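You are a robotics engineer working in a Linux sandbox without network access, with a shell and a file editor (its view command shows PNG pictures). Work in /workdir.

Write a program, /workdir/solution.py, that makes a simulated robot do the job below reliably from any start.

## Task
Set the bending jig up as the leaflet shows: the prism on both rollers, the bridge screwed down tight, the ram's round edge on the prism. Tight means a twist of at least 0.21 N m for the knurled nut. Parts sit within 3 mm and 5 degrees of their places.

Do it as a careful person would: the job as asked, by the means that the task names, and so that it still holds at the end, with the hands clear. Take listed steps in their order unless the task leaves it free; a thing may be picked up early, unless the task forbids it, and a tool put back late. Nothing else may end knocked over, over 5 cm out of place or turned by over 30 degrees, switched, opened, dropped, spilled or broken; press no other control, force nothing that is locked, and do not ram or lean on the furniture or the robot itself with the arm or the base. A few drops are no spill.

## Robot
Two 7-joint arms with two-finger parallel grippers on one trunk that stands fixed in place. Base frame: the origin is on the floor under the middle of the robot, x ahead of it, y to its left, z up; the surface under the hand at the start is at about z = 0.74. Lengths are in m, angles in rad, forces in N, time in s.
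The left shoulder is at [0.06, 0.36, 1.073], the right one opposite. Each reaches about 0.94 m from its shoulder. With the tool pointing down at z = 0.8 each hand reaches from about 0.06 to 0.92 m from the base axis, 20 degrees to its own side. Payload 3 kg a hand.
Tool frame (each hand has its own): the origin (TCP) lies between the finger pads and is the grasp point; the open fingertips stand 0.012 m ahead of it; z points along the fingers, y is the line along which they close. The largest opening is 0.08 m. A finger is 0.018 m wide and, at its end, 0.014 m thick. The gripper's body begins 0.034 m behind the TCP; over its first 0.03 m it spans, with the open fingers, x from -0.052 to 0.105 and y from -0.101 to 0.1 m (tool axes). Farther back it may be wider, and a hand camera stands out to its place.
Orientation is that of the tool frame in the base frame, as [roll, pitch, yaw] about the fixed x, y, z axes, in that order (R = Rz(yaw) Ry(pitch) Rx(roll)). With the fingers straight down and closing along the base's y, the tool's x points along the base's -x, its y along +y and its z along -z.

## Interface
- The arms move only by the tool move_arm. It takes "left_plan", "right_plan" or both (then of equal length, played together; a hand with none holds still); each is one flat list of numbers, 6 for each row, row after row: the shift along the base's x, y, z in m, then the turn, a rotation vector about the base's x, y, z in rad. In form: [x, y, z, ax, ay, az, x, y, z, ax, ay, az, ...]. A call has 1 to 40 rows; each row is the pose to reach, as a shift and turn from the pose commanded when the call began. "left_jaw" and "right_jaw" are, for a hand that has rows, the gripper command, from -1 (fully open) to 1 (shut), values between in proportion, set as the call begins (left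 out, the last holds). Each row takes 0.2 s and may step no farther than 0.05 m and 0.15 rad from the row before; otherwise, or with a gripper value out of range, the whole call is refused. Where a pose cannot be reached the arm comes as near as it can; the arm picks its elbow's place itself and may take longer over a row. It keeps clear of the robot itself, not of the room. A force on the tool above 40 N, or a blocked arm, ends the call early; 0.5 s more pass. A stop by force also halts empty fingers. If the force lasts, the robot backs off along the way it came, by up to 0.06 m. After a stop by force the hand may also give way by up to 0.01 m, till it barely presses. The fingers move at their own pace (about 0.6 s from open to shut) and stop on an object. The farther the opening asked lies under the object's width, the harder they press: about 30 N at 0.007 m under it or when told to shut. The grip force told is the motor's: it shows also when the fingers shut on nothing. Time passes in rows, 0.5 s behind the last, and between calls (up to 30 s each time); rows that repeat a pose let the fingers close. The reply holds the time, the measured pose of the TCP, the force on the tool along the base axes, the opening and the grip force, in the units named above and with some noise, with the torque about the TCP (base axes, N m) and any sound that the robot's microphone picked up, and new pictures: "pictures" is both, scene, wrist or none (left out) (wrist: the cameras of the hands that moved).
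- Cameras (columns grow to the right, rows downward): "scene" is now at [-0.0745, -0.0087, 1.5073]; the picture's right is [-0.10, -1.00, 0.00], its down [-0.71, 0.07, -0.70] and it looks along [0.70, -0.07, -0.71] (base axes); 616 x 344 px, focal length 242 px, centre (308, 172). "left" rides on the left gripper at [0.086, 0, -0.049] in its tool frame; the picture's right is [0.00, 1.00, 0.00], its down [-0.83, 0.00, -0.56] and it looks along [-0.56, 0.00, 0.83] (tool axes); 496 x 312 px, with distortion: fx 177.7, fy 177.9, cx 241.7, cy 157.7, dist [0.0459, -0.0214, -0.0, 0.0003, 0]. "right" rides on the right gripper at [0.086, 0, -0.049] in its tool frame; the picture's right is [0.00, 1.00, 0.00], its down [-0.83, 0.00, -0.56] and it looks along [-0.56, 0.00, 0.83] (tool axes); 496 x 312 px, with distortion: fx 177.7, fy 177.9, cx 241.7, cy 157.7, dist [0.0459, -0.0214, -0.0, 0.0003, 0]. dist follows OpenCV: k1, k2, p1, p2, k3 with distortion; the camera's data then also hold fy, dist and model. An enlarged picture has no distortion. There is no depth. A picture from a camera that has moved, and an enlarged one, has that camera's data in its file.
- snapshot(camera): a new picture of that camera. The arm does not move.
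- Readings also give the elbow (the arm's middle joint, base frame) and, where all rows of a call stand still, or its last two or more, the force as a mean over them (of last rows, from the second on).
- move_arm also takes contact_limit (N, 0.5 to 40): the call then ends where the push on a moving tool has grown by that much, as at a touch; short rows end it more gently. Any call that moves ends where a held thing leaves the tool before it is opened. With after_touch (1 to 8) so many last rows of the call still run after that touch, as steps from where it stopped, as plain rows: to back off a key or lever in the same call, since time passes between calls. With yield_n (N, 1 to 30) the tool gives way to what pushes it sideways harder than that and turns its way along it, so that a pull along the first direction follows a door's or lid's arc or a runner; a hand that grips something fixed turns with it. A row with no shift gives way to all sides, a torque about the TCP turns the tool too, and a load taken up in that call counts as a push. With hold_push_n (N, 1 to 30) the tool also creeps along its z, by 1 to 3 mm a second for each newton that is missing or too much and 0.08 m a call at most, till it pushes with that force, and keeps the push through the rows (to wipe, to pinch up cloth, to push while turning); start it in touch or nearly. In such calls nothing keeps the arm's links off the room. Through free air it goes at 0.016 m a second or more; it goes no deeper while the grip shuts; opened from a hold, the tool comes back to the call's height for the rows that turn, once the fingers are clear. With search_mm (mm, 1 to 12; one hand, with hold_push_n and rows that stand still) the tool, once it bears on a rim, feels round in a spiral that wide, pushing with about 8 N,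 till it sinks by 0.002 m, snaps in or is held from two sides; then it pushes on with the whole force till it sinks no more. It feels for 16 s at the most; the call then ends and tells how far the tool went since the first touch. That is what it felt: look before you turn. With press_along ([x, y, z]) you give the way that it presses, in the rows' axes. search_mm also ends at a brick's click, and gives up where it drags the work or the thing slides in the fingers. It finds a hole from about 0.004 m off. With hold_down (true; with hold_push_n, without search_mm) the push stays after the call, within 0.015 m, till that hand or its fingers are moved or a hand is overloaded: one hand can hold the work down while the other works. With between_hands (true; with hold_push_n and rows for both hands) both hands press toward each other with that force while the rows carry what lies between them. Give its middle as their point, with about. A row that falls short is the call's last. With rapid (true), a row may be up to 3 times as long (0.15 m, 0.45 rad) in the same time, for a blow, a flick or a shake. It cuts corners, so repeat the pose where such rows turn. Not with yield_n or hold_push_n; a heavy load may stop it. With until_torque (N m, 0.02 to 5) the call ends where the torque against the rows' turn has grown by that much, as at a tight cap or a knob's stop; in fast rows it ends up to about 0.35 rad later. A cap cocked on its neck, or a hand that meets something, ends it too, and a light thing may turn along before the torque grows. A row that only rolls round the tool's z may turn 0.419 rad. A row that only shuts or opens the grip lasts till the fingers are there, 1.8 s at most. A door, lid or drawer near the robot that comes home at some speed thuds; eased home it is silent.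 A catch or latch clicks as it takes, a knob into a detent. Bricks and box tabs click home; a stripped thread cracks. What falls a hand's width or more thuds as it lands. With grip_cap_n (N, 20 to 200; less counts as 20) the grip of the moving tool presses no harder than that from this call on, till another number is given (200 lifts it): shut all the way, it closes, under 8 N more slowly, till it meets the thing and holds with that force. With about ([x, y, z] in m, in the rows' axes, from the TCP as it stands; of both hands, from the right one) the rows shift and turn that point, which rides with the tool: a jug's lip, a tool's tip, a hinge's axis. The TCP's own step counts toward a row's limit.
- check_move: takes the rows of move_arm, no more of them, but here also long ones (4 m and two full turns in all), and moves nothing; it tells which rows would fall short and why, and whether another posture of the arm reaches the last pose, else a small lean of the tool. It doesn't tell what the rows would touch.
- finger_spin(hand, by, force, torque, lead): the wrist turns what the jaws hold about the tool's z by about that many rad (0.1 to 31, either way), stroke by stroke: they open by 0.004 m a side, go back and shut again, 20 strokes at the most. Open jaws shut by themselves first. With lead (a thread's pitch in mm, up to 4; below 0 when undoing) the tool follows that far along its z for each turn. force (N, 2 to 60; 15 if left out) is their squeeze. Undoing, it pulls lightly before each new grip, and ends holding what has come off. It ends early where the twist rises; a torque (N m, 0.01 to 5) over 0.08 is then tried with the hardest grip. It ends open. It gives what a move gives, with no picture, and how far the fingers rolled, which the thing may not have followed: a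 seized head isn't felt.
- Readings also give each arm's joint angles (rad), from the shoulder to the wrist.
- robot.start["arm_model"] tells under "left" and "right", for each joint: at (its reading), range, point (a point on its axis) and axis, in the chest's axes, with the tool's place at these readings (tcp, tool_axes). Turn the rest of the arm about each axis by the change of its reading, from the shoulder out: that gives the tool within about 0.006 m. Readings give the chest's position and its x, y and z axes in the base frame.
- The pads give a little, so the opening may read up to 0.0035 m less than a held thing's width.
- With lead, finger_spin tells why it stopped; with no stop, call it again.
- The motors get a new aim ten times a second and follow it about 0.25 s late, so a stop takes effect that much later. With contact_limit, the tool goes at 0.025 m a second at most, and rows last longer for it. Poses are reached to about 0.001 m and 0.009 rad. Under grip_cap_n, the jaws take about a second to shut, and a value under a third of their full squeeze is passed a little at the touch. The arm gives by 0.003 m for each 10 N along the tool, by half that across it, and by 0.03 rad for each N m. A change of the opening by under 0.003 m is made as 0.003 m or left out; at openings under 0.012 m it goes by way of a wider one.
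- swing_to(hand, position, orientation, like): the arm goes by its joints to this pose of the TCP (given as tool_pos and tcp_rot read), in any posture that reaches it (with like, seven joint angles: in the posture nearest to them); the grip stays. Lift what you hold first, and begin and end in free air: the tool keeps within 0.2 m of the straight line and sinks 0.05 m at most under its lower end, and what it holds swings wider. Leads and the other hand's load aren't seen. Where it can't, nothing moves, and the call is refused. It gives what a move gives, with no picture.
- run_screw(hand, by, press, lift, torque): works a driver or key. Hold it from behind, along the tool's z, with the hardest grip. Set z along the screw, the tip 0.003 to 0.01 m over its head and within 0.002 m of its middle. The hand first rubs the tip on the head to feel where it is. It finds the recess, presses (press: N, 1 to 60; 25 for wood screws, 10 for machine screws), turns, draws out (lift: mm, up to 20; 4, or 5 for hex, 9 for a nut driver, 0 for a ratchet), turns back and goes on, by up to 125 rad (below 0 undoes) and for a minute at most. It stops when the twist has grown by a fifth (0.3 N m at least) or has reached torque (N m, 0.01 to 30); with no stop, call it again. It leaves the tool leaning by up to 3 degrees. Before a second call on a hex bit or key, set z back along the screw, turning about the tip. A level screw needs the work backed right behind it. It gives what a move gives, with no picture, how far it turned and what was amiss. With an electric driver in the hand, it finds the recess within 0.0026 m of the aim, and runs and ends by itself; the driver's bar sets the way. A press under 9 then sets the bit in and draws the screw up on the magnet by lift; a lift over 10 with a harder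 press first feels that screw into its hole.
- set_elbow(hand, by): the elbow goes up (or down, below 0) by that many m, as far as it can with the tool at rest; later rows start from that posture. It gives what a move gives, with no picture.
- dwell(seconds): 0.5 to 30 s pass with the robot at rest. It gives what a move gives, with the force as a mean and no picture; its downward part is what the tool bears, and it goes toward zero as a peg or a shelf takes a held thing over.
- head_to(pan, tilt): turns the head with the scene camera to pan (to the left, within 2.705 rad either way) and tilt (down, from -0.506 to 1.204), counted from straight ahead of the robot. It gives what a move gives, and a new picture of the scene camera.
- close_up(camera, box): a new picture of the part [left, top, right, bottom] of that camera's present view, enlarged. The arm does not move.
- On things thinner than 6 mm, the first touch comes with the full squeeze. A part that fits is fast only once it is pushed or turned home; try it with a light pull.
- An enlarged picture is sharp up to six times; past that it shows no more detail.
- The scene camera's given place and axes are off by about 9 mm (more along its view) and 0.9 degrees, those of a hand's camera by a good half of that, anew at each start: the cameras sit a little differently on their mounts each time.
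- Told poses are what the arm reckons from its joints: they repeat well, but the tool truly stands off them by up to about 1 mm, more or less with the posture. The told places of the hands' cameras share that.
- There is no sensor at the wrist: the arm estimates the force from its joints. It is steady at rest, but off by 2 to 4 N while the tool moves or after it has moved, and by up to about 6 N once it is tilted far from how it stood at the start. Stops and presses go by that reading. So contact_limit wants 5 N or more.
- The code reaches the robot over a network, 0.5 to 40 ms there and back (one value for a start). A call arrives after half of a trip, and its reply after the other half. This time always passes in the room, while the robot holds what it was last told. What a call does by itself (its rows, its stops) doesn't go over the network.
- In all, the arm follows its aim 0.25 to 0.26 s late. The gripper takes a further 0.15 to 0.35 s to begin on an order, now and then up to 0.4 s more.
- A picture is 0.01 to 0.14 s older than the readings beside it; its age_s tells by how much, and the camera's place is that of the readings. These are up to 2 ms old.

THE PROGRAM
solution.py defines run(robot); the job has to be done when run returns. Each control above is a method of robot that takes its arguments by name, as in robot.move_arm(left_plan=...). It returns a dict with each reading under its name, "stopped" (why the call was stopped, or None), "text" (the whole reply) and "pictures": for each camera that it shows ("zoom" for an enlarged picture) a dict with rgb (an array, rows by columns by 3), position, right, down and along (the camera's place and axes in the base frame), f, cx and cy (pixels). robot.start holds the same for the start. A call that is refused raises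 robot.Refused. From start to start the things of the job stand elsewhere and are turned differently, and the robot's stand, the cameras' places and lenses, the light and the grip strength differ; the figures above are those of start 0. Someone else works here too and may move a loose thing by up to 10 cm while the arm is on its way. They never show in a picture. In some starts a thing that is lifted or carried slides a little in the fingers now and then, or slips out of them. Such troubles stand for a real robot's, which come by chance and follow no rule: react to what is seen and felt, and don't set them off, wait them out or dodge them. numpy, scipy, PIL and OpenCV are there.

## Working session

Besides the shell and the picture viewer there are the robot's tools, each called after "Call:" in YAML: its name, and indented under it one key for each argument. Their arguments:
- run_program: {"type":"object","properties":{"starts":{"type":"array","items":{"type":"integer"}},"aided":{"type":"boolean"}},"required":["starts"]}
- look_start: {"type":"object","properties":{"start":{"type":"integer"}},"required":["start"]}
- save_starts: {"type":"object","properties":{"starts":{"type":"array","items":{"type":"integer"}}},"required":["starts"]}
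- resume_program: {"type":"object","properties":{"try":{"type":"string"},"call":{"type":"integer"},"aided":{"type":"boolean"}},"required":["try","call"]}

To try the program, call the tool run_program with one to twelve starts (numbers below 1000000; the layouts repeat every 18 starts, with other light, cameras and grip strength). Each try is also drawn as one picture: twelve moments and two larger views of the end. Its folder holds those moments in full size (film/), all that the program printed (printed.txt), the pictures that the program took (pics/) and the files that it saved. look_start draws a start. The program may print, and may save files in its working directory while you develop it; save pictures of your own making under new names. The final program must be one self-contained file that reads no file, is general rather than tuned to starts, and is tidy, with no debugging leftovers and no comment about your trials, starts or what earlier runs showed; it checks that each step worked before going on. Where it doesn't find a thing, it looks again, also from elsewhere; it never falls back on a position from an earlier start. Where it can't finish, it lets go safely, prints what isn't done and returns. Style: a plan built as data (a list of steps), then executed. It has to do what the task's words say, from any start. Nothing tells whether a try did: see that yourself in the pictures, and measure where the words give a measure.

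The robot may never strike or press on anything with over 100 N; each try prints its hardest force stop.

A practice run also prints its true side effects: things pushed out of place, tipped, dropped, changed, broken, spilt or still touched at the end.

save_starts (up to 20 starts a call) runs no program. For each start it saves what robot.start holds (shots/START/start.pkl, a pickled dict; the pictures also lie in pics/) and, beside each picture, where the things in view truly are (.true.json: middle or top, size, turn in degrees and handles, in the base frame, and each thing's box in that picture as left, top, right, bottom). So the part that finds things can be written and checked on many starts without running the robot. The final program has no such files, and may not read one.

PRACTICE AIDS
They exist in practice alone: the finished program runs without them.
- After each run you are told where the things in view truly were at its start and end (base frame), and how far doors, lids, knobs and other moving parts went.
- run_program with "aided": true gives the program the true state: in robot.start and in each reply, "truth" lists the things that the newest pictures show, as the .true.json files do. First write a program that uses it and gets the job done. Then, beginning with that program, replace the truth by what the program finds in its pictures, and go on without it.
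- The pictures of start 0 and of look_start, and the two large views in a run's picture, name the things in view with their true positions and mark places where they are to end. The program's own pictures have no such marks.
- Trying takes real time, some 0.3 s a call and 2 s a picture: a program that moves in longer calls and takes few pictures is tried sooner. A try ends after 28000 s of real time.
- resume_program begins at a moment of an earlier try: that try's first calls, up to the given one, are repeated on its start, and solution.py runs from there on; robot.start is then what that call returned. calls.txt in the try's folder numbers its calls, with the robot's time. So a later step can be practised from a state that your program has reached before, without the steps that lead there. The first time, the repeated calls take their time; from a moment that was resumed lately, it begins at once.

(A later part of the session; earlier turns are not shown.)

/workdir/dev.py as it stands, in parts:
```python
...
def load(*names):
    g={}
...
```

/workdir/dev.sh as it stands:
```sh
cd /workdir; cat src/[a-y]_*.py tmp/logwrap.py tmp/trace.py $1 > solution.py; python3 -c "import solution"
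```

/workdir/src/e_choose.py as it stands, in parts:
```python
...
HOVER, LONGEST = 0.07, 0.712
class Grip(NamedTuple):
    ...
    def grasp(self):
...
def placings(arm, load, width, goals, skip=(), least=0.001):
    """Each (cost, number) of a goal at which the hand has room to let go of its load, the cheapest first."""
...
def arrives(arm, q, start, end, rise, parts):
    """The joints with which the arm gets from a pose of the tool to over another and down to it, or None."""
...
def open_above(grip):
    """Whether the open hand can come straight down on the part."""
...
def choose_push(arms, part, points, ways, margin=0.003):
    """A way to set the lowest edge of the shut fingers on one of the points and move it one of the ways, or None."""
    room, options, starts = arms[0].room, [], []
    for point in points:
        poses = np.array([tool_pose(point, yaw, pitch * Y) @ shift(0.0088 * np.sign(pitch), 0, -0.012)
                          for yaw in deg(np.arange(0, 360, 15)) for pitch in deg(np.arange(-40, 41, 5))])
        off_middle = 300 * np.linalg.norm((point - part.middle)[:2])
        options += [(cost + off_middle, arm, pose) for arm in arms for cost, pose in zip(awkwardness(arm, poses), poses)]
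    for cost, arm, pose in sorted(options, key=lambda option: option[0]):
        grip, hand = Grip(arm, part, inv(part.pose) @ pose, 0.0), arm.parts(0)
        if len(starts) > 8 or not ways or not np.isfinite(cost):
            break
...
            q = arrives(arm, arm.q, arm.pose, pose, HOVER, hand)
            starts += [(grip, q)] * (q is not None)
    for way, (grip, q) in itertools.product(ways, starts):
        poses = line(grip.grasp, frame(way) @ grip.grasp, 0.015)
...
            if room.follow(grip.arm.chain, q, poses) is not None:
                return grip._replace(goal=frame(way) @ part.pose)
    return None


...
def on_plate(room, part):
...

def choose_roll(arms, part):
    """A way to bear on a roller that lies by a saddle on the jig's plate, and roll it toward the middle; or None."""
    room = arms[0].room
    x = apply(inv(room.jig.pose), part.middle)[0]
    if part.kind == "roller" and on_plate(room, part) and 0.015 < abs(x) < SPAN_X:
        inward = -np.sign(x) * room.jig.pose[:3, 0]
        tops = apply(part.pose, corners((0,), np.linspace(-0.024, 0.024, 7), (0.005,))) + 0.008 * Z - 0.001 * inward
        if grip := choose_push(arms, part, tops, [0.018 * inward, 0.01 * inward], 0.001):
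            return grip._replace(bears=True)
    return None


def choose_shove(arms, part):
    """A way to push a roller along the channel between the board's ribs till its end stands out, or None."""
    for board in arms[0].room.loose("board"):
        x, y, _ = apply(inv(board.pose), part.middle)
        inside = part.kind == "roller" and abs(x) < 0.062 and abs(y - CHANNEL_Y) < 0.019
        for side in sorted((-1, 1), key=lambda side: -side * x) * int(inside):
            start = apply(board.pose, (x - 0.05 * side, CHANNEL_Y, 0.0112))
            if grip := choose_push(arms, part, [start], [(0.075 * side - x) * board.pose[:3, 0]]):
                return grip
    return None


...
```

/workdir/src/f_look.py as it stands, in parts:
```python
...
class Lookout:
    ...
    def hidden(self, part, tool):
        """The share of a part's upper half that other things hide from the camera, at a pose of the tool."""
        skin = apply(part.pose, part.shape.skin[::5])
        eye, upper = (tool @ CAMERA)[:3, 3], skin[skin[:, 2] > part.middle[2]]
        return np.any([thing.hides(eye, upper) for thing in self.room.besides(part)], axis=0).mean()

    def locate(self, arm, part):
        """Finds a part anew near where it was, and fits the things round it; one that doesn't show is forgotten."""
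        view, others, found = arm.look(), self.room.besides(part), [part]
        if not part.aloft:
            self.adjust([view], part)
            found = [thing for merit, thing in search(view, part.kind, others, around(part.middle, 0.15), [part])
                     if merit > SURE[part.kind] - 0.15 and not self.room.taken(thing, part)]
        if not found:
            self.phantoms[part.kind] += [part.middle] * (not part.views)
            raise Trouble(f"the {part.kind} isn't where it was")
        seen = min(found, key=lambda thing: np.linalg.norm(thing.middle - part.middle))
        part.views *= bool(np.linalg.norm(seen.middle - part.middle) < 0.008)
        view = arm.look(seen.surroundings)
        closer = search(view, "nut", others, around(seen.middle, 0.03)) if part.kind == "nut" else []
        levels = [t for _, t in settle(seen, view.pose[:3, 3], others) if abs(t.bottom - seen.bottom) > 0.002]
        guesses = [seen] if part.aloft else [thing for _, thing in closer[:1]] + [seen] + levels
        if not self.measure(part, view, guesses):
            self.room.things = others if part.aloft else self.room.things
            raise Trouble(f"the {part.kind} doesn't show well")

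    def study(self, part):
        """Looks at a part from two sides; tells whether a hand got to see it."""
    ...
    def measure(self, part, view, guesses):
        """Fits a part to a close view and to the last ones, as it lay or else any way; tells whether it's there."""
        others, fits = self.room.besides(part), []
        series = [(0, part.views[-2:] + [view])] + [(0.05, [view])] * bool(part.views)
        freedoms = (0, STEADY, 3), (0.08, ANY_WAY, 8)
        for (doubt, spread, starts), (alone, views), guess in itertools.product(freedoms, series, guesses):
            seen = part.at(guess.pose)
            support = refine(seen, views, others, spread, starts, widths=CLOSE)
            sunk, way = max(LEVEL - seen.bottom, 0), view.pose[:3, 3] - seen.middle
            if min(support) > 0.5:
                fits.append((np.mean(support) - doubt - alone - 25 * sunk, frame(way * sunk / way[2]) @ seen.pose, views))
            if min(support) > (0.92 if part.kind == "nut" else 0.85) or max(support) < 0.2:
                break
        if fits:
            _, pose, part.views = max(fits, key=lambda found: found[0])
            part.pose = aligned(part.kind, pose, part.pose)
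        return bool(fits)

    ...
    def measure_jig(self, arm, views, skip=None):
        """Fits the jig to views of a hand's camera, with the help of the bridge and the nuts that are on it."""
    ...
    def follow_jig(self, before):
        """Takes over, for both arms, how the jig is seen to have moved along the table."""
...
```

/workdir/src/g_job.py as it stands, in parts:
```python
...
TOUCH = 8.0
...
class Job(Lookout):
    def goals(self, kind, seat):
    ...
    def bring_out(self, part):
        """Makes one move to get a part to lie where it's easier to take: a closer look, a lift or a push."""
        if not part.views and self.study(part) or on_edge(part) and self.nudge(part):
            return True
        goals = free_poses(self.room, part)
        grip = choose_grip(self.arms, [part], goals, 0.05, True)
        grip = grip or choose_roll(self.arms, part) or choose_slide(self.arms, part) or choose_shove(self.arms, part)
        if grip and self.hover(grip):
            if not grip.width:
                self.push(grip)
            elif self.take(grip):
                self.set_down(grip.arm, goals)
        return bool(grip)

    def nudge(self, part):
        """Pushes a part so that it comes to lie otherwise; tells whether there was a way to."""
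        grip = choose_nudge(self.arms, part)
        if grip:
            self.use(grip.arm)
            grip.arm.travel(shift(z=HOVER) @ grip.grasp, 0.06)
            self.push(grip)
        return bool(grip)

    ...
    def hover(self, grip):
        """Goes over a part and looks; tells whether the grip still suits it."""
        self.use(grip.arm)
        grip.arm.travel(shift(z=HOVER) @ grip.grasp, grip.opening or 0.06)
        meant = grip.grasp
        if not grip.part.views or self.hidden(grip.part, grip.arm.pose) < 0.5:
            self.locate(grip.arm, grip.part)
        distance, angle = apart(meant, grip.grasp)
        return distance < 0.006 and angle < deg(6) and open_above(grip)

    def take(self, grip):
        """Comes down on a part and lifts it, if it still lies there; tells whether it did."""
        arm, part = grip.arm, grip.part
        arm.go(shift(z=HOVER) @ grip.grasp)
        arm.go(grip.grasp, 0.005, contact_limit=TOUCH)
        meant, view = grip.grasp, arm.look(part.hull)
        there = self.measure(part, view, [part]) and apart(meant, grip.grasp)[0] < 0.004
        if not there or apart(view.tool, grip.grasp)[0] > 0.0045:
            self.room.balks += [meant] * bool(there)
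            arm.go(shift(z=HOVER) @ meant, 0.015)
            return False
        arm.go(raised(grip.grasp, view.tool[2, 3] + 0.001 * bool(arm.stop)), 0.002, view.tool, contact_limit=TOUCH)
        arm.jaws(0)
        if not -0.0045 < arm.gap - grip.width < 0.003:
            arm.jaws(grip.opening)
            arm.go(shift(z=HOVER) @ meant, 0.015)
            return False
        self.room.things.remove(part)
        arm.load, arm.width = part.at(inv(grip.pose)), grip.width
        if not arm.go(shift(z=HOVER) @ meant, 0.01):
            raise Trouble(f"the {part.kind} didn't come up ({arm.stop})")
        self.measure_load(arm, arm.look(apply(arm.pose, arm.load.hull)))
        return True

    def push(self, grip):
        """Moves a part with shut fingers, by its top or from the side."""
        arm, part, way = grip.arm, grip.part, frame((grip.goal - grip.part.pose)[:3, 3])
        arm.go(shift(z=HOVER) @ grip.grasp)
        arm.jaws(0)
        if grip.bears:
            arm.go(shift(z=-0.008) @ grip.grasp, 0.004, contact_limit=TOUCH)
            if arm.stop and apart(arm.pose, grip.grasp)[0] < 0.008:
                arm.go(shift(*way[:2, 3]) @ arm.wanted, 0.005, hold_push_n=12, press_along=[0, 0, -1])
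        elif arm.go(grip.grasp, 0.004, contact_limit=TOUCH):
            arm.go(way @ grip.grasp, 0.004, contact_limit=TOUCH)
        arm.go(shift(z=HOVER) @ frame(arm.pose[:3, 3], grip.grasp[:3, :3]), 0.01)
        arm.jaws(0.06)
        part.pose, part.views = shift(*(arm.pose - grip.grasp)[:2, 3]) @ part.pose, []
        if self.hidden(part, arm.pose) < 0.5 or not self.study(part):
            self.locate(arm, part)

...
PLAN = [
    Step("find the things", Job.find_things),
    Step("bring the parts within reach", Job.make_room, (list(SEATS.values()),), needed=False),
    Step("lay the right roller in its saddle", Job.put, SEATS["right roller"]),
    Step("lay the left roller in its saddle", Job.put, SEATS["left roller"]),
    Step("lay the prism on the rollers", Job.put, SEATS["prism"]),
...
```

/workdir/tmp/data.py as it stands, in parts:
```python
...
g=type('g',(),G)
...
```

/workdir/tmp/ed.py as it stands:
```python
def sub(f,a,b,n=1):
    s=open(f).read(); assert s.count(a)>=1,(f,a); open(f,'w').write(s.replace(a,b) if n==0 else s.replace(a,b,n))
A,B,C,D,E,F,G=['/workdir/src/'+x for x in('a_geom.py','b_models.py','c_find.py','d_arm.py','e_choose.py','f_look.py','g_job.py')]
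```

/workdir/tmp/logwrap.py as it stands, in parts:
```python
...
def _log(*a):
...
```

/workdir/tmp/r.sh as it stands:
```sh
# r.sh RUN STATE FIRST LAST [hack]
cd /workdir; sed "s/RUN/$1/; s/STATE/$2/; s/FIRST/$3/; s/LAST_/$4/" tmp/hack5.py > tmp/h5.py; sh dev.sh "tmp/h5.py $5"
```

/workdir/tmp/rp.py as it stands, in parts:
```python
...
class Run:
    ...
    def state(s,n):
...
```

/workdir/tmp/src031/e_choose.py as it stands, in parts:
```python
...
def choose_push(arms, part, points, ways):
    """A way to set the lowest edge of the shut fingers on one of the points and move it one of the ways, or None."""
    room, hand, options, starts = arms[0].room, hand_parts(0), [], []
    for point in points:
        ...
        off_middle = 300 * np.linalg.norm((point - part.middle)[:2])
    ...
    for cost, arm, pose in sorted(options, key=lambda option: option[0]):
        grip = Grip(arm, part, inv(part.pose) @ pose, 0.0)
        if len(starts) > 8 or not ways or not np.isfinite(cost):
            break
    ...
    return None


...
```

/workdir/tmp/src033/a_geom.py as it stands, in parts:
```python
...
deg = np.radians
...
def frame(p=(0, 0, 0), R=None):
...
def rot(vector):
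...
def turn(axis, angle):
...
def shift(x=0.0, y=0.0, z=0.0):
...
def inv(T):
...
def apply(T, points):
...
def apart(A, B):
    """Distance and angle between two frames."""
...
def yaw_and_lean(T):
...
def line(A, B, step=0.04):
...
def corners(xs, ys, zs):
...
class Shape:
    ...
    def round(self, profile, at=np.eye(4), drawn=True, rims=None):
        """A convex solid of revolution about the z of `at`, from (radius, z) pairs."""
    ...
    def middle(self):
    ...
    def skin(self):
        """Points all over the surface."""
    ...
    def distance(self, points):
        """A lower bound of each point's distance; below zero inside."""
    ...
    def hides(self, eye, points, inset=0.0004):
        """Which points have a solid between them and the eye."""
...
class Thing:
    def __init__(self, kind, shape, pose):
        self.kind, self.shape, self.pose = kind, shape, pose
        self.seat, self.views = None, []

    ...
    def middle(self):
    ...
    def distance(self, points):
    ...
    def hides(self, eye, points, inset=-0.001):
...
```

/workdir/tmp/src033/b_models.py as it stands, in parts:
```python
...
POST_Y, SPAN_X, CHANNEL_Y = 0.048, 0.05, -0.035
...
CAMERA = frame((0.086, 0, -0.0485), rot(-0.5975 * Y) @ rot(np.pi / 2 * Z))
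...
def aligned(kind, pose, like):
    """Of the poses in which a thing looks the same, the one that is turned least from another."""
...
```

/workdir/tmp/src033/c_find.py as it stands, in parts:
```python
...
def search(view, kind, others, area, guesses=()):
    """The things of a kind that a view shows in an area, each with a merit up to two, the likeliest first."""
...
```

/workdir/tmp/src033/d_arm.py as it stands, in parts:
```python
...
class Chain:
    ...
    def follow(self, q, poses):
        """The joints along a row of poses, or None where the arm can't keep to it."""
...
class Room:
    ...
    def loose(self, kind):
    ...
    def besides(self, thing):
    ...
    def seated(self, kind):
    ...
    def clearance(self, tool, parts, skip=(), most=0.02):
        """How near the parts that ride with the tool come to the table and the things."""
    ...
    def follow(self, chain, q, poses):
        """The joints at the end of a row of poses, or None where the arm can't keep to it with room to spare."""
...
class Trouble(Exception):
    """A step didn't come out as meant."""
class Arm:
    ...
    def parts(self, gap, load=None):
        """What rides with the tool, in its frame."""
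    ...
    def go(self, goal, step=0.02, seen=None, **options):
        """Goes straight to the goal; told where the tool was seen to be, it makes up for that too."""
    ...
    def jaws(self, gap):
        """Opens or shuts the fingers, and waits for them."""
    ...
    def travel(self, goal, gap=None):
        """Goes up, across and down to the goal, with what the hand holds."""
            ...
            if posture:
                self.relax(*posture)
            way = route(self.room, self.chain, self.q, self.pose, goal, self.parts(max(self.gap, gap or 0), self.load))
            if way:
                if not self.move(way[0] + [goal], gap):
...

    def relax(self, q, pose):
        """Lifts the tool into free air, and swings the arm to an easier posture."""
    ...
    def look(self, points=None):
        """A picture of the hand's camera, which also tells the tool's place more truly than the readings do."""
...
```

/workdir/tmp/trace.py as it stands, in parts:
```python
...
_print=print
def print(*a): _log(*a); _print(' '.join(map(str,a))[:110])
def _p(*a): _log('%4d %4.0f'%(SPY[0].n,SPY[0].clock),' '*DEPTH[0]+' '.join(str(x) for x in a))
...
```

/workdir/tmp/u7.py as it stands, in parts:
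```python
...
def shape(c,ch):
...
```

View /workdir/tmp/m.png

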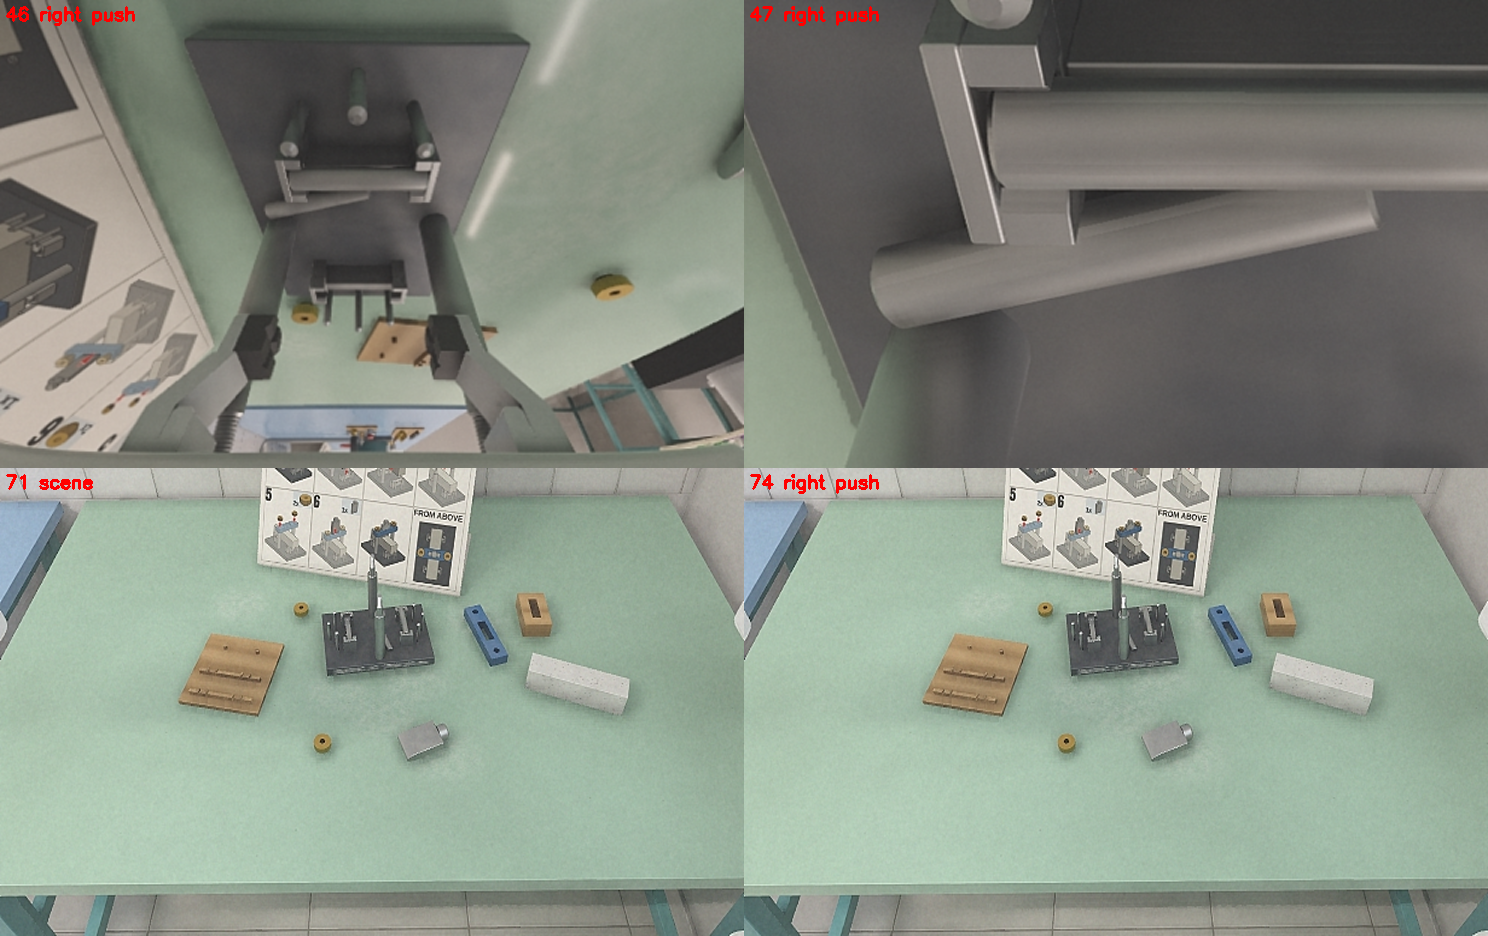

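```bash
cd /workdir/tmp; cat > e1.py <<'E'
from ed import *
s=open(E).read(); a=s.index('def choose_roll'); b=s.index('def choose_shove')
s=s[:a]+'''def choose_draw(arms, part):
    """A way to draw a roller off the jig's plate between a saddle and the posts, or to roll it into that lane."""
    jig, draws, rolls = arms[0].room.jig.pose, [], []
    if part.kind != "roller" or not on_plate(arms[0].room, part):
        return None
    tops = apply(part.pose, corners((0,), np.linspace(-0.024, 0.024, 5), (0.005,))) + 0.008 * Z
    for x, y, z in sorted(apply(inv(jig), tops), key=lambda top: top[1]):
        lane = np.sign(x) * SPAN_X / 2
        aside = np.clip(lane - x, -0.003, 0.003)
        draws += [((x + aside, y, z), (lane - x - aside, end - y, 0)) for end in (-0.095, -0.07) if y - end > 0.02]
        if abs(lane - x) > 0.004:
            rolls.append((abs(lane - x) - abs(y) / 2, (x - aside / 3, y, z), (lane - x + aside, 0, 0)))
    for point, way in draws + [roll[1:] for roll in sorted(rolls, reverse=True)]:
        if grip := choose_push(arms, part, [apply(jig, point)], [jig[:3, :3] @ way], 0.001):
            return grip._replace(bears=True)
    return None


'''+s[b:]
open(E,'w').write(s)
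sub(G,'choose_roll(','choose_draw(')
sub(E,'''    room, options, starts = arms[0].room, [], []
''','''    room, options, starts = arms[0].room, [], []

    def passes(arm, poses):
        return all(room.clearance(T, arm.parts(0), [part], 0.004) > margin for T in poses)

''')
sub(E,'''        grip, hand = Grip(arm, part, inv(part.pose) @ pose, 0.0), arm.parts(0)
''','''        grip = Grip(arm, part, inv(part.pose) @ pose, 0.0)
''')
sub(E,'''        if room.clearance(pose, hand, [part], 0.004) > margin and open_above(grip):
            q = arrives(arm, arm.q, arm.pose, pose, HOVER, hand)
''','''        if passes(arm, [pose] + line(pose, frame(ways[0]) @ pose, 0.01) * (len(ways) == 1)) and open_above(grip):
            q = arrives(arm, arm.q, arm.pose, pose, HOVER, arm.parts(0))
''')
sub(E,'''        if all(room.clearance(T, grip.arm.parts(0), [part], 0.004) > margin for T in poses):
            if room.follow(grip.arm.chain, q, poses) is not None:
                return grip._replace(goal=frame(way) @ part.pose)
''','''        if passes(grip.arm, poses) and room.follow(grip.arm.chain, q, poses) is not None:
            return grip._replace(goal=frame(way) @ part.pose)
''')
sub(E,'for pitch in deg(np.arange(-40, 41, 5))])','for pitch in deg(np.arange(-45, 46, 5))])')
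sub(G,'grip.arm.travel(shift(z=HOVER) @ grip.grasp, 0.06)','grip.arm.travel(shift(z=HOVER) @ grip.grasp, 0)')
sub(G,'grip.opening or 0.06)','grip.opening)')
sub(G,'''        arm.jaws(0.06)
''','''        if on_plate(self.room, part):
            self.measure_jig(arm, [arm.look()])
            self.follow_jig(arm.jig)
''')
sub(D,'''                self.relax(*posture)
''','''                self.relax(*posture)
                self.jaws(gap)
''')
E
python3 e1.py; cat > q1.py <<'E'
from rp import *
import time
R=Run('034_start144'); room=R.state(310); p=room.loose('roller')[0]; J=room.jig.pose
if J[0,1]<0: print('flip')
for x,y,yaw in ((0.035,0.022,-10),(0.023,0.023,-16),(0.013,-0.016,-16),(0,0,0),(0.0,0.0,90),(-0.034,0,0),(-0.02,-0.01,40),(0.03,0.05,80),(0.07,-0.05,90)):
    p.pose=J@g.shift(x,y,0.016)@g.turn(g.Z,np.radians(-yaw)); 
    for f in (g.choose_draw,g.choose_slide):
        t=time.time(); r=f(R.job.arms,p)
        print(x,y,yaw,f.__name__,r and (r.arm.hand,g.apply(g.inv(J),r.grasp[:3,3]).round(3).tolist(),round(np.degrees(g.yaw_and_lean(r.grasp)[0])),np.degrees(g.yaw_and_lean(r.grasp)[1])[1].round(),(J[:3,:3].T@(r.goal-p.pose)[:3,3]).round(3).tolist()),round(time.time()-t,1))
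        if r: break
E
OMP_NUM_THREADS=1 python3 q1.py
```

```text
0.035 0.022 -10 choose_draw None 7.7
0.035 0.022 -10 choose_slide None 0.5
0.023 0.023 -16 choose_draw ('right', [0.026, -0.0, 0.044], 90, np.float64(-35.0), [-0.002, -0.095, 0.0]) 0.9
0.013 -0.016 -16 choose_draw ('right', [0.025, -0.039, 0.044], 90, np.float64(-45.0), [0.002, -0.056, 0.0]) 0.8
0 0 0 choose_draw None 6.6
0 0 0 choose_slide None 1.2
0.0 0.0 90 choose_draw ('left', [-0.025, 0.0, 0.044], -90, np.float64(-35.0), [-0.0, -0.095, 0.0]) 1.0
-0.034 0 0 choose_draw ('left', [-0.031, 0.0, 0.043], -90, np.float64(-20.0), [0.012, -0.0, 0.0]) 7.9
-0.02 -0.01 40 choose_draw ('left', [-0.025, -0.019, 0.044], -90, np.float64(-35.0), [-0.0, -0.076, 0.0]) 2.4
0.03 0.05 80 choose_draw None 4.8
0.03 0.05 80 choose_slide None 0.0
0.07 -0.05 90 choose_draw ('right', [0.052, -0.05, 0.044], 90, np.float64(-25.0), [-0.03, -0.045, 0.0]) 1.7
```

```bash
cd /workdir/tmp; cat > e1.py <<'E'
from ed import *
sub(E,'''        lane = np.sign(x) * SPAN_X / 2
        aside = np.clip(lane - x, -0.003, 0.003)
        draws += [((x + aside, y, z), (lane - x - aside, end - y, 0)) for end in (-0.095, -0.07) if y - end > 0.02]
        if abs(lane - x) > 0.004:
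            rolls.append((abs(lane - x) - abs(y) / 2, (x - aside / 3, y, z), (lane - x + aside, 0, 0)))
''','''        off = np.copysign(SPAN_X / 2, x) - x
        aside = np.clip(off, -0.003, 0.003)
        draws += [((x + aside, y, z), (off - aside, end - y, 0)) for end in (-0.095, -0.07) if y - end > 0.02]
        rolls += [(abs(off), (x - aside / 3, y, z), (3.5 * aside, 0, 0))] * int(abs(off) > 0.003)
''')
E
python3 e1.py; OMP_NUM_THREADS=1 python3 q1.py; sh r.sh 034_start144 298 3 4
```

```text
0.035 0.022 -10 choose_draw ('right', [0.034, -0.002, 0.042], 90, np.float64(-10.0), [-0.01, -0.0, 0.0]) 6.6
0.023 0.023 -16 choose_draw ('right', [0.026, -0.0, 0.044], 90, np.float64(-35.0), [-0.002, -0.095, 0.0]) 0.9
0.013 -0.016 -16 choose_draw ('right', [0.025, -0.039, 0.044], 90, np.float64(-45.0), [0.002, -0.056, 0.0]) 0.8
0 0 0 choose_draw None 8.8
0 0 0 choose_slide None 1.2
0.0 0.0 90 choose_draw ('left', [-0.025, 0.0, 0.044], -90, np.float64(-35.0), [-0.0, -0.095, 0.0]) 1.1
-0.034 0 0 choose_draw ('left', [-0.03, 0.0, 0.043], -90, np.float64(-15.0), [0.01, 0.0, 0.0]) 9.2
-0.02 -0.01 40 choose_draw ('left', [-0.025, -0.019, 0.044], -90, np.float64(-35.0), [-0.0, -0.076, 0.0]) 2.6
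0.03 0.05 80 choose_draw None 5.3
0.03 0.05 80 choose_slide None 0.0
0.07 -0.05 90 choose_draw ('right', [0.052, -0.05, 0.044], 90, np.float64(-25.0), [-0.03, -0.045, 0.0]) 1.5
```

Call:
resume_program:
  try: "034_start144"
  call: 298
  aided: true

```text
start 144: the program ran to its end; ended at 974 s after 188 calls; force stops 0; side effects: jig base was pushed out of place; picture: runs/041_start144/film.png
truly, at the start (base frame, m): support roller middle [0.646, 0.282, 0.761], turned -101.0 degrees; support roller middle [0.635, 0.222, 0.761], turned -101.0 degrees; concrete prism middle [0.63, -0.34, 0.76], turned 69.0 degrees; blue bridge middle [0.751, -0.205, 0.749], turned 106.0 degrees; loading ram middle [0.535, -0.081, 0.75], turned -71.0 degrees; knurled nut middle [0.53, 0.081, 0.747], turned -88.0 degrees; knurled nut middle [0.815, 0.137, 0.747], turned 62.0 degrees; parts board middle [0.675, 0.245, 0.75], turned -101.0 degrees; wooden holder middle [0.793, -0.3, 0.754], turned -90.0 degrees; bending jig base middle [0.758, -0.01, 0.81], turned -90.0 degrees
truly, at the end (base frame, m): support roller middle [0.713, 0.027, 0.78], turned 65.0 degrees; support roller middle [0.67, -0.065, 0.78], turned -115.0 degrees; concrete prism middle [0.63, -0.34, 0.76], turned 69.0 degrees; blue bridge middle [0.751, -0.205, 0.749], turned 106.0 degrees; loading ram middle [0.518, -0.072, 0.75], turned -72.0 degrees; knurled nut middle [0.53, 0.081, 0.747], turned -88.0 degrees; knurled nut middle [0.815, 0.137, 0.747], turned 62.0 degrees; bending jig base middle [0.692, -0.019, 0.81], turned -114.0 degrees; parts board middle [0.675, 0.245, 0.75], turned -101.0 degrees; leaflet middle [0.997, 0.013, 0.873], turned -104.0 degrees; wooden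 holder middle [0.793, -0.3, 0.754], turned -90.0 degrees
lay the left roller in its saddle: the roller can't be taken where it lies
lay the left roller in its saddle: the jig doesn't show where it stood
lay the left roller in its saddle: the roller isn't where it was
lay the left roller in its saddle: the roller isn't where it was
```

```bash
cd /workdir; grep -v "^      \|STOP\|choose_push NONE\|study \|choose_grip NONE" runs/041*/trace.txt | cut -c1-170 | head -60
```

```text
   2  529 calibrate [0.86] mount [0.7, -5.0, -1.6, 1.4, 0.1, 0.1] jig jig [758.5, -9.9, 810.0] yaw -90 tilt 0 err [0.5, 0.1, 0.0] tilt 0 
   2  529 ===== lay the left roller in its saddle
   2  529 nudge False 
lay the left roller in its saddle: the roller can't be taken where it lies
   2  529 recover > 
   3  529  check_jig [0.88] jig [758.5, -9.9, 810.0] yaw -90 tilt 0 err [0.5, 0.1, 0.0] tilt 0 
   9  529  survey 
   9  529 recover done (cpu 22)
   9  529 ===== lay the left roller in its saddle
  12  566  measure True [0.81] roller [780.9, -45.3, 760.8] yaw 100 tilt 0 err [1.9, -0.3, -2.2] tilt 90 
  15  569  measure True [0.88] roller [781.4, -43.6, 760.8] yaw 100 tilt 0 err [2.4, 1.4, -2.2] tilt 90 
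  15  569 choose_push right [793.2, -38.1, 783.7] yaw 90 lean 35 by [-0.13   0.004  0.   ] 
  16  589 hover True 
  16  589 push > 
  19  595  move False {'contact_limit': 8.0} rows 20 at [793.9, -38.1, 784.8] yaw 90 lean 35 short 9.1 mm 0.01 F [ 3.1 -0.3  1.2] T [0.06 0.34 0.32] q [ 0.08  1.2   0.4  
  20  600  move False {'hold_push_n': 12, 'press_along': [0, 0, -1]} rows 26 at [678.5, -40.1, 780.2] yaw 89 lean 35 short 16.7 mm 0.03 F [35.8 -0.1 13.1] T [0.37 0.67 0.
  21  602  move False {} rows 8 at [663.7, -35.5, 839.5] yaw 90 lean 35 short 18.8 mm 0.02 F [ 3.8 -4.3 -3.1] T [ 0.28  0.51 -0.12] q [-0.09  0.76  0.57  1.82  0.44  0.5 
lay the left roller in its saddle: the jig doesn't show where it stood
  22  602 recover > 
  26  616  check_jig [0.81] jig [691.7, -18.5, 810.0] yaw -114 tilt 0 err [-66.3, -8.5, 0.0] tilt 0 
  51  665  survey 
  51  665 recover done (cpu 25)
  51  665 ===== lay the left roller in its saddle
  54  670  measure True [0.88] roller [701.6, -55.8, 760.9] yaw 71 tilt 0 err [2.6, -0.8, -2.1] tilt 90 
lay the left roller in its saddle: the roller isn't where it was
  56  674 recover > 
  59  681  check_jig [0.8] jig [691.7, -18.5, 810.0] yaw -114 tilt 0 err [-66.3, -8.5, 0.0] tilt 0 
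  76  716  survey 
  76  716 recover done (cpu 27)
  76  716 ===== lay the left roller in its saddle
  80  728  measure True [0.88] roller [702.4, -55.9, 760.9] yaw 71 tilt 0 err [3.4, -0.9, -2.1] tilt 90 
  83  732  measure True [0.87, 0.9] roller [699.5, -55.5, 764.3] yaw 71 tilt 0 err [0.5, -0.5, 1.3] tilt 90 
  83  732 choose_push right [678.2, -44.5, 787.2] yaw 60 lean 35 by [-0.083  0.043  0.   ] 
  84  753 hover True 
  84  753 push > 
  89  761  measure_jig [0.77] d [-0.1, 0.4, 1.4, 0.0, -0.0, -0.0] err [0.1, 0.6, 1.4] tilt 0 tool [678.2, -43.5, 848.6] yaw 60 lean 35 
  92  766   measure True [0.9] roller [702.1, -56.0, 760.8] yaw 71 tilt 0 err [3.1, -1.0, -2.2] tilt 90 
  95  770   measure True [0.92, 0.9] roller [699.3, -55.5, 764.5] yaw 71 tilt 0 err [0.3, -0.5, 1.5] tilt 90 
  95  770 push done 
  95  770 choose_push right [678.1, -44.5, 787.5] yaw 60 lean 35 by [-0.083  0.043  0.   ] 
  96  791 hover True 
  96  791 push > 
 101  799  measure_jig [0.78] d [0.2, 0.2, 1.0, 0.0, -0.1, 0.0] err [0.2, 0.3, 1.0] tilt 0 tool [678.2, -44.6, 850.8] yaw 60 lean 35 
 104  804   measure True [0.89] roller [701.4, -55.6, 760.8] yaw 71 tilt 0 err [2.4, -0.6, -2.2] tilt 90 
 107  808   measure True [0.96, 0.84] roller [698.6, -55.1, 764.6] yaw 71 tilt 0 err [-0.4, -0.1, 1.6] tilt 90 
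 107  808 push done 
 107  808 choose_push right [677.4, -44.1, 787.6] yaw 60 lean 35 by [-0.082  0.042  0.   ] 
 108  824 hover True 
 108  824 push > 
 111  830  move False {'contact_limit': 8.0} rows 20 at [677.3, -43.7, 783.7] yaw 60 lean 35 short 4.1 mm 0.00 F [2.2 0.3 1.7] T [-0.11  0.27  0.16] q [-0.31  1.06  0.7  
 112  834  move False {'hold_push_n': 12, 'press_along': [0, 0, -1]} rows 19 at [595.3, -2.2, 774.0] yaw 60 lean 33 short 9.7 mm 0.03 F [ 6.3 -0.6  9.5] T [-0.71  0.83  0
 114  836  measure_jig [0.74] d [0.0, -0.1, 0.9, 0.0, -0.0, -0.0] err [0.1, 0.3, 0.9] tilt 0 tool [595.5, -2.9, 839.6] yaw 60 lean 36 
lay the left roller in its saddle: the roller isn't where it was
 115  836 recover > 
 119  848  check_jig [0.82] jig [692.1, -18.7, 810.0] yaw -114 tilt 0 err [-65.9, -8.7, 0.0] tilt 0 
 137  891   relax [ 0.67  -0.133  0.07   2.484  0.014  0.785  0.73 ] wanted [ 0.69 -0.13  0.05  2.48  0.01  0.79  0.73] 
 146  901  survey 
 146  901 recover done (cpu 29)
 146  901 ===== lay the left roller in its saddle
 149  908  measure True [0.88] roller [641.8, -32.1, 760.9] yaw 79 tilt 0 err [1.8, -0.1, -2.1] tilt 90 
```

```bash
cd /workdir; grep -v "^      \|choose_push NONE\|study \|choose_grip NONE" runs/041*/trace.txt | cut -c1-260 | sed -n '14,18p;64,90p'
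```

```text
  16  589 push > 
   [19 t=595] STOP stopped in row 20 (right hand): the force on the tool changed by as much as was asked; the
  19  595  move False {'contact_limit': 8.0} rows 20 at [793.9, -38.1, 784.8] yaw 90 lean 35 short 9.1 mm 0.01 F [ 3.1 -0.3  1.2] T [0.06 0.34 0.32] q [ 0.08  1.2   0.4   1.08  0.33  0.78 -1.58] 
  20  600  move False {'hold_push_n': 12, 'press_along': [0, 0, -1]} rows 26 at [678.5, -40.1, 780.2] yaw 89 lean 35 short 16.7 mm 0.03 F [35.8 -0.1 13.1] T [0.37 0.67 0.29] q [-0.06  0.91  0.54  1.74  0.44  0.41 -1.7 ] 
  21  602  move False {} rows 8 at [663.7, -35.5, 839.5] yaw 90 lean 35 short 18.8 mm 0.02 F [ 3.8 -4.3 -3.1] T [ 0.28  0.51 -0.12] q [-0.09  0.76  0.57  1.82  0.44  0.5  -1.64] 
 152  911 choose_grip right [639.7, -36.2, 771.6] yaw 79 lean 30 > [488.0, -260.0, 755.5] yaw 15 lean 0 op 80 rough 
 153  922 hover True 
 156  926  measure True [0.99] roller [640.2, -31.8, 764.5] yaw 76 tilt 1 err [0.2, 0.2, 1.5] tilt 90 
   [157 t=928] STOP stopped in row 1 (right hand): the force on the tool changed by as much as was asked; the 
 157  928  move False {'contact_limit': 8.0} rows 1 at [639.6, -36.1, 773.4] yaw 77 lean 30 short 2.3 mm 0.02 F [ 2.3 -1.6  1.9] T [0.14 0.29 0.39] q [-0.48  1.2   0.92  1.86 -1.11  0.35 -0.36] 
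 160  931  measure_load [0.99] [2.9, 0.2, 14.6, -0.3, -149.8, 1.0] err [0.4, 0.7, 1.3] tilt 89 
 160  931 take True gap 59.2 
 160  931 set_down > 
   [162 t=938] STOP stopped in row 14 (right hand): the force on the tool changed by as much as was asked; the
 162  938  move False {'contact_limit': 8.0} rows 14 at [488.5, -259.0, 756.7] yaw 16 lean 1 short 6.5 mm 0.02 F [ 1.5 -0.4  1.7] T [-0.01  0.12 -0.03] q [-0.62  0.59  0.68  2.46 -1.13  0.41  0.78] 
 165  943 set_down done 
 165  943 choose_grip right [488.0, -260.0, 753.5] yaw -75 lean 0 > [712.7, 26.8, 788.3] yaw -24 lean 0 op 30  
 168  947  measure True [0.63] roller [489.9, -258.8, 745.3] yaw 16 tilt 30 err [0.9, 0.2, 0.3] tilt 90 
 168  947 hover True 
 171  951  measure True [0.89] roller [489.2, -259.4, 745.7] yaw 18 tilt 30 err [0.2, -0.4, 0.7] tilt 90 
 175  956  measure_load [0.98] [0.4, -2.5, 12.5, -110.4, -110.0, -29.0] err [0.1, -0.3, 0.2] tilt 89 
 175  956 take True gap 8.8 
 178  961   measure_load [0.99] [0.8, -2.5, 12.2, -110.3, -110.0, -28.8] err [0.7, 0.1, 1.9] tilt 89 
 178  961   measure_jig [0.91, 0.79] d [0.0, 0.4, 1.8, 0.0, -0.1, -0.2] err [0.5, 0.2, 1.8] tilt 0 tool [713.3, 26.9, 812.7] yaw -24 lean 1 
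 180  963   measure_load [0.99] [0.9, -2.5, 12.2, -110.3, -110.0, -28.8] err [0.8, 0.3, 1.4] tilt 90 
 180  963   measure_jig [0.92, 0.78] d [0.2, 0.5, 2.0, 0.0, -0.1, -0.2] err [0.5, 0.0, 2.0] tilt 0 tool [713.5, 26.0, 802.3] yaw -25 lean 1 
 181  966  aim [713.9, 26.2, 789.6] yaw -24 lean 1 
 183  969 insert [714.3, 26.8, 789.3] yaw -25 lean 1 F [-0.5 -0.7  6.1] 
 188  974  measure_jig [0.81, 0.92] d [-0.2, 0.3, 1.9, 0.0, -0.1, -0.2] err [0.4, 0.4, 1.9] tilt 0 tool [714.2, 26.7, 836.1] yaw -25 lean 1 
 188  974  misfit 1.1 mm 1.3 deg [0.1 0.3 1.1] sup [0.9, 0.84] 
 188  974 inspect True  
```

```bash
cd /workdir/tmp; cat > e1.py <<'E'
from ed import *
sub(G,'''            arm.go(shift(z=-0.008) @ grip.grasp, 0.004, contact_limit=TOUCH)
            if arm.stop and apart(arm.pose, grip.grasp)[0] < 0.008:
                arm.go(shift(*way[:2, 3]) @ arm.wanted, 0.005, hold_push_n=12, press_along=[0, 0, -1])
''','''            arm.go(shift(z=-0.012) @ grip.grasp, 0.004, contact_limit=TOUCH)
            if arm.stop and apart(arm.pose, grip.grasp)[0] < 0.009:
                arm.go(shift(*way[:2, 3]) @ arm.wanted, 0.005, hold_push_n=12, press_along=[0, 0, -1], contact_limit=20)
''')
sub(E,'''[jig[:3, :3] @ way], 0.001):''','''[jig[:3, :3] @ way], 0.003 if way[1] else 0.001):''')
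E
python3 e1.py; sh r.sh 034_start144 298 3 4
```

```text
(no output)
```

Call:
resume_program:
  try: "034_start144"
  call: 298
  aided: true

```text
start 144: the program ran to its end; ended at 789 s after 93 calls; force stops 0; side effects: none; picture: runs/042_start144/film.png
truly, at the start (base frame, m): support roller middle [0.646, 0.282, 0.761], turned -101.0 degrees; support roller middle [0.635, 0.222, 0.761], turned -101.0 degrees; concrete prism middle [0.63, -0.34, 0.76], turned 69.0 degrees; blue bridge middle [0.751, -0.205, 0.749], turned 106.0 degrees; loading ram middle [0.535, -0.081, 0.75], turned -71.0 degrees; knurled nut middle [0.53, 0.081, 0.747], turned -88.0 degrees; knurled nut middle [0.815, 0.137, 0.747], turned 62.0 degrees; parts board middle [0.675, 0.245, 0.75], turned -101.0 degrees; wooden holder middle [0.793, -0.3, 0.754], turned -90.0 degrees; bending jig base middle [0.758, -0.01, 0.81], turned -90.0 degrees
truly, at the end (base frame, m): support roller middle [0.781, -0.042, 0.763], turned -74.0 degrees; support roller middle [0.758, -0.06, 0.78], turned -90.0 degrees; concrete prism middle [0.63, -0.34, 0.76], turned 69.0 degrees; blue bridge middle [0.751, -0.205, 0.749], turned 106.0 degrees; loading ram middle [0.535, -0.081, 0.75], turned -71.0 degrees; knurled nut middle [0.53, 0.081, 0.747], turned -88.0 degrees; knurled nut middle [0.815, 0.137, 0.747], turned 62.0 degrees
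lay the left roller in its saddle: the roller can't be taken where it lies
lay the left roller in its saddle: the roller isn't where it was
lay the left roller in its saddle: no roller is in sight
lay the left roller in its saddle: the roller can't be taken where it lies
lay the left roller in its saddle: the roller can't be taken where it lies
lay the left roller in its saddle: the roller can't be taken where it lies
lay the left roller in its saddle: the roller can't be taken where it lies
lay the left roller in its saddle: the roller can't be taken where it lies
FAILED lay the left roller in its saddle
```

```bash
cd /workdir; grep -v "^      \|choose_push NONE\|study \|choose_grip NONE\|survey\|recover\|=====\|hover True\|push >" runs/042*/trace.txt | cut -c1-200 | head -50
```

```text
   2  529 calibrate [0.86] mount [0.6, -5.0, -1.3, 1.4, 0.1, 0.2] jig jig [758.5, -9.9, 810.0] yaw -90 tilt 0 err [0.5, 0.1, 0.0] tilt 0 
   2  529 nudge False 
lay the left roller in its saddle: the roller can't be taken where it lies
   3  529  check_jig [0.88] jig [758.5, -9.9, 810.0] yaw -90 tilt 0 err [0.5, 0.1, 0.0] tilt 0 
  12  558  measure True [0.82] roller [781.3, -45.3, 760.9] yaw 100 tilt 0 err [2.3, -0.3, -2.1] tilt 90 
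  15  562  measure True [0.84] roller [781.4, -43.6, 760.9] yaw 100 tilt 0 err [2.4, 1.4, -2.1] tilt 90 
  15  562 choose_push right [757.8, -43.5, 782.8] yaw 90 lean 15 by [0.   0.01 0.  ] 
   [19 t=588] STOP stopped in row 20 (right hand): the force on the tool changed by as much as was asked; the
  19  588  move False {'contact_limit': 8.0} rows 21 at [758.2, -43.4, 782.9] yaw 90 lean 15 short 12.1 mm 0.01 F [ 2.6 -0.7  2.2] T [ 0.13  0.23 -0.01] q [ 0.27  1.03  0.17  1.26  0.15  0.77 -1.33] 
  20  589  move False {'hold_push_n': 12, 'press_along': [0, 0, -1], 'contact_limit': 20} rows 3 at [757.7, -33.0, 775.6] yaw 90 lean 15 short 7.3 mm 0.00 F [ 1.8 -0.3  1. ] T [0.15 0.27 0.1 ] q [ 0.2
  22  591  measure_jig [0.76] d [-0.8, -0.3, 1.2, -0.0, 0.0, 0.0] err [0.3, 0.8, 1.2] tilt 0 tool [758.0, -32.6, 846.3] yaw 90 lean 15 
lay the left roller in its saddle: the roller isn't where it was
  27  602  check_jig [0.85] jig [758.3, -9.2, 810.0] yaw -90 tilt 0 err [0.3, 0.8, 0.0] tilt 0 
lay the left roller in its saddle: no roller is in sight
  62  664  check_jig [0.87] jig [758.3, -9.2, 810.0] yaw -90 tilt 0 err [0.3, 0.8, 0.0] tilt 0 
  67  664 nudge False 
lay the left roller in its saddle: the roller can't be taken where it lies
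  68  664  check_jig [0.86] jig [758.3, -9.2, 810.0] yaw -90 tilt 0 err [0.3, 0.8, 0.0] tilt 0 
  73  664 nudge False 
lay the left roller in its saddle: the roller can't be taken where it lies
  74  664  check_jig [0.87] jig [758.3, -9.2, 810.0] yaw -90 tilt 0 err [0.3, 0.8, 0.0] tilt 0 
  79  664 nudge False 
lay the left roller in its saddle: the roller can't be taken where it lies
  80  664  check_jig [0.86] jig [758.3, -9.2, 810.0] yaw -90 tilt 0 err [0.3, 0.8, 0.0] tilt 0 
  85  664 nudge False 
lay the left roller in its saddle: the roller can't be taken where it lies
  86  664  check_jig [0.87] jig [758.3, -9.2, 810.0] yaw -90 tilt 0 err [0.3, 0.8, 0.0] tilt 0 
  93  664 nudge False 
lay the left roller in its saddle: the roller can't be taken where it lies
FAILED lay the left roller in its saddle
```

```bash
cd /workdir/tmp; cat > e1.py <<'E'
from ed import *
sub(E,'''        rolls += [(abs(off), (x - aside / 3, y, z), (3.5 * aside, 0, 0))] * int(abs(off) > 0.003)
''','''        rolls += [(k, abs(off), (x - k * aside, y, z), (3.5 * aside, 0, 0)) for k in (2, 1) if abs(off) > 0.003]
''')
sub(E,'[roll[1:] for roll in','[roll[2:] for roll in')
sub(F,'''        skin = apply(part.pose, part.shape.skin[::5])
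        eye, upper = (tool @ CAMERA)[:3, 3], skin[skin[:, 2] > part.middle[2]]
        return np.any([thing.hides(eye, upper) for thing in self.room.besides(part)], axis=0).mean()
''','''        skin = apply(part.pose, part.shape.skin[::5])
        eye, upper = (tool @ CAMERA)[:3, 3], skin[skin[:, 2] > part.middle[2]]
        screened = [thing.hides(eye, upper) & (thing.distance(upper) > 0.001) for thing in self.room.besides(part)]
        return np.any(screened, axis=0).mean()
''')
sub(F,"* (not part.views)\n            raise","* (not part.checked)\n            raise")
sub(F,"            part.pose = aligned(part.kind, pose, part.pose)\n","            part.pose, part.checked = aligned(part.kind, pose, part.pose), True\n")
sub(A,"self.seat, self.views = None, []","self.seat, self.views, self.checked = None, [], False")
sub(G,'''        if on_plate(self.room, part):
            self.measure_jig(arm, [arm.look()])
            self.follow_jig(arm.jig)
        part.pose, part.views = shift(*(arm.pose - grip.grasp)[:2, 3]) @ part.pose, []
        if self.hidden(part, arm.pose) < 0.5 or not self.study(part):
''','''        if in_jig := on_plate(self.room, part):
            self.measure_jig(arm, [arm.look()])
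            self.follow_jig(arm.jig)
        part.pose, part.views = shift(*(arm.pose - grip.grasp)[:2, 3]) @ part.pose, []
        if not ((in_jig or self.hidden(part, arm.pose) > 0.5) and self.study(part)):
''')
E
python3 e1.py; OMP_NUM_THREADS=1 python3 q1.py; cat > hack6.py <<'E'

# drops a part over the jig from carrying height
import os, re
RNG=np.random.default_rng(int(re.search(r'start(\d+)',os.getcwd())[1]) if re.search(r'start(\d+)',os.getcwd()) else int.from_bytes(os.urandom(4),'little'))
ST=dict(done=0)
_carry=Job.carry
def _carry2(self,arm,goals,rise):
    if ST['done']<=len(self.room.seated('roller')) and rise!=0.05:
        ST['done']+=1
        k=next(placings(arm,arm.load,arm.width,goals,least=-0.002))[1]; end=goals[k]@inv(arm.load.pose)
        p=apply(self.room.jig.pose,(RNG.uniform(-0.06,0.06),RNG.uniform(-0.03,0.03),0.17))
        arm.travel(frame(p,rot(Z*RNG.uniform(-.4,.4))@end[:3,:3])); arm.jaws(0.02); arm.jaws(0)
        _p('HACK drop at',np.round(apply(inv(self.room.jig.pose),p),3)); raise Trouble('hack drop')
    return _carry(self,arm,goals,rise)
Job.carry=_carry2
PLAN[:]=[PLAN[0],PLAN[2],PLAN[3],PLAN[-1]]
def print(*a):
    _log(*a); t=' '.join(map(str,a))
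    if 'hack drop' not in t and t!=ST.get('last'): _print(t[:110])
    ST['last']=t
E
cd ..; sh dev.sh tmp/hack6.py
```

```text
0.035 0.022 -10 choose_draw None 9.7
0.035 0.022 -10 choose_slide None 0.5
0.023 0.023 -16 choose_draw ('right', [0.03, -0.0, 0.043], 90, np.float64(-15.0), [-0.01, -0.0, 0.0]) 7.5
0.013 -0.016 -16 choose_draw ('right', [-0.003, 0.013, 0.042], -150, np.float64(10.0), [0.01, 0.0, 0.0]) 8.2
0 0 0 choose_draw ('right', [-0.003, 0.018, 0.042], 150, np.float64(10.0), [0.01, 0.0, 0.0]) 8.2
0.0 0.0 90 choose_draw ('left', [-0.006, 0.0, 0.044], -90, np.float64(-35.0), [-0.01, -0.0, 0.0]) 8.8
-0.034 0 0 choose_draw ('left', [-0.033, 0.0, 0.042], -90, np.float64(-10.0), [0.01, 0.0, 0.0]) 8.6
-0.02 -0.01 40 choose_draw ('right', [0.001, 0.008, 0.041], 150, np.float64(0.0), [-0.01, -0.0, 0.0]) 8.0
0.03 0.05 80 choose_draw ('right', [0.058, 0.058, 0.043], 30, np.float64(-20.0), [-0.01, -0.0, 0.0]) 4.2
0.07 -0.05 90 choose_draw ('right', [0.068, -0.052, 0.044], -165, np.float64(45.0), [-0.042, -0.045, 0.0]) 3.3
```

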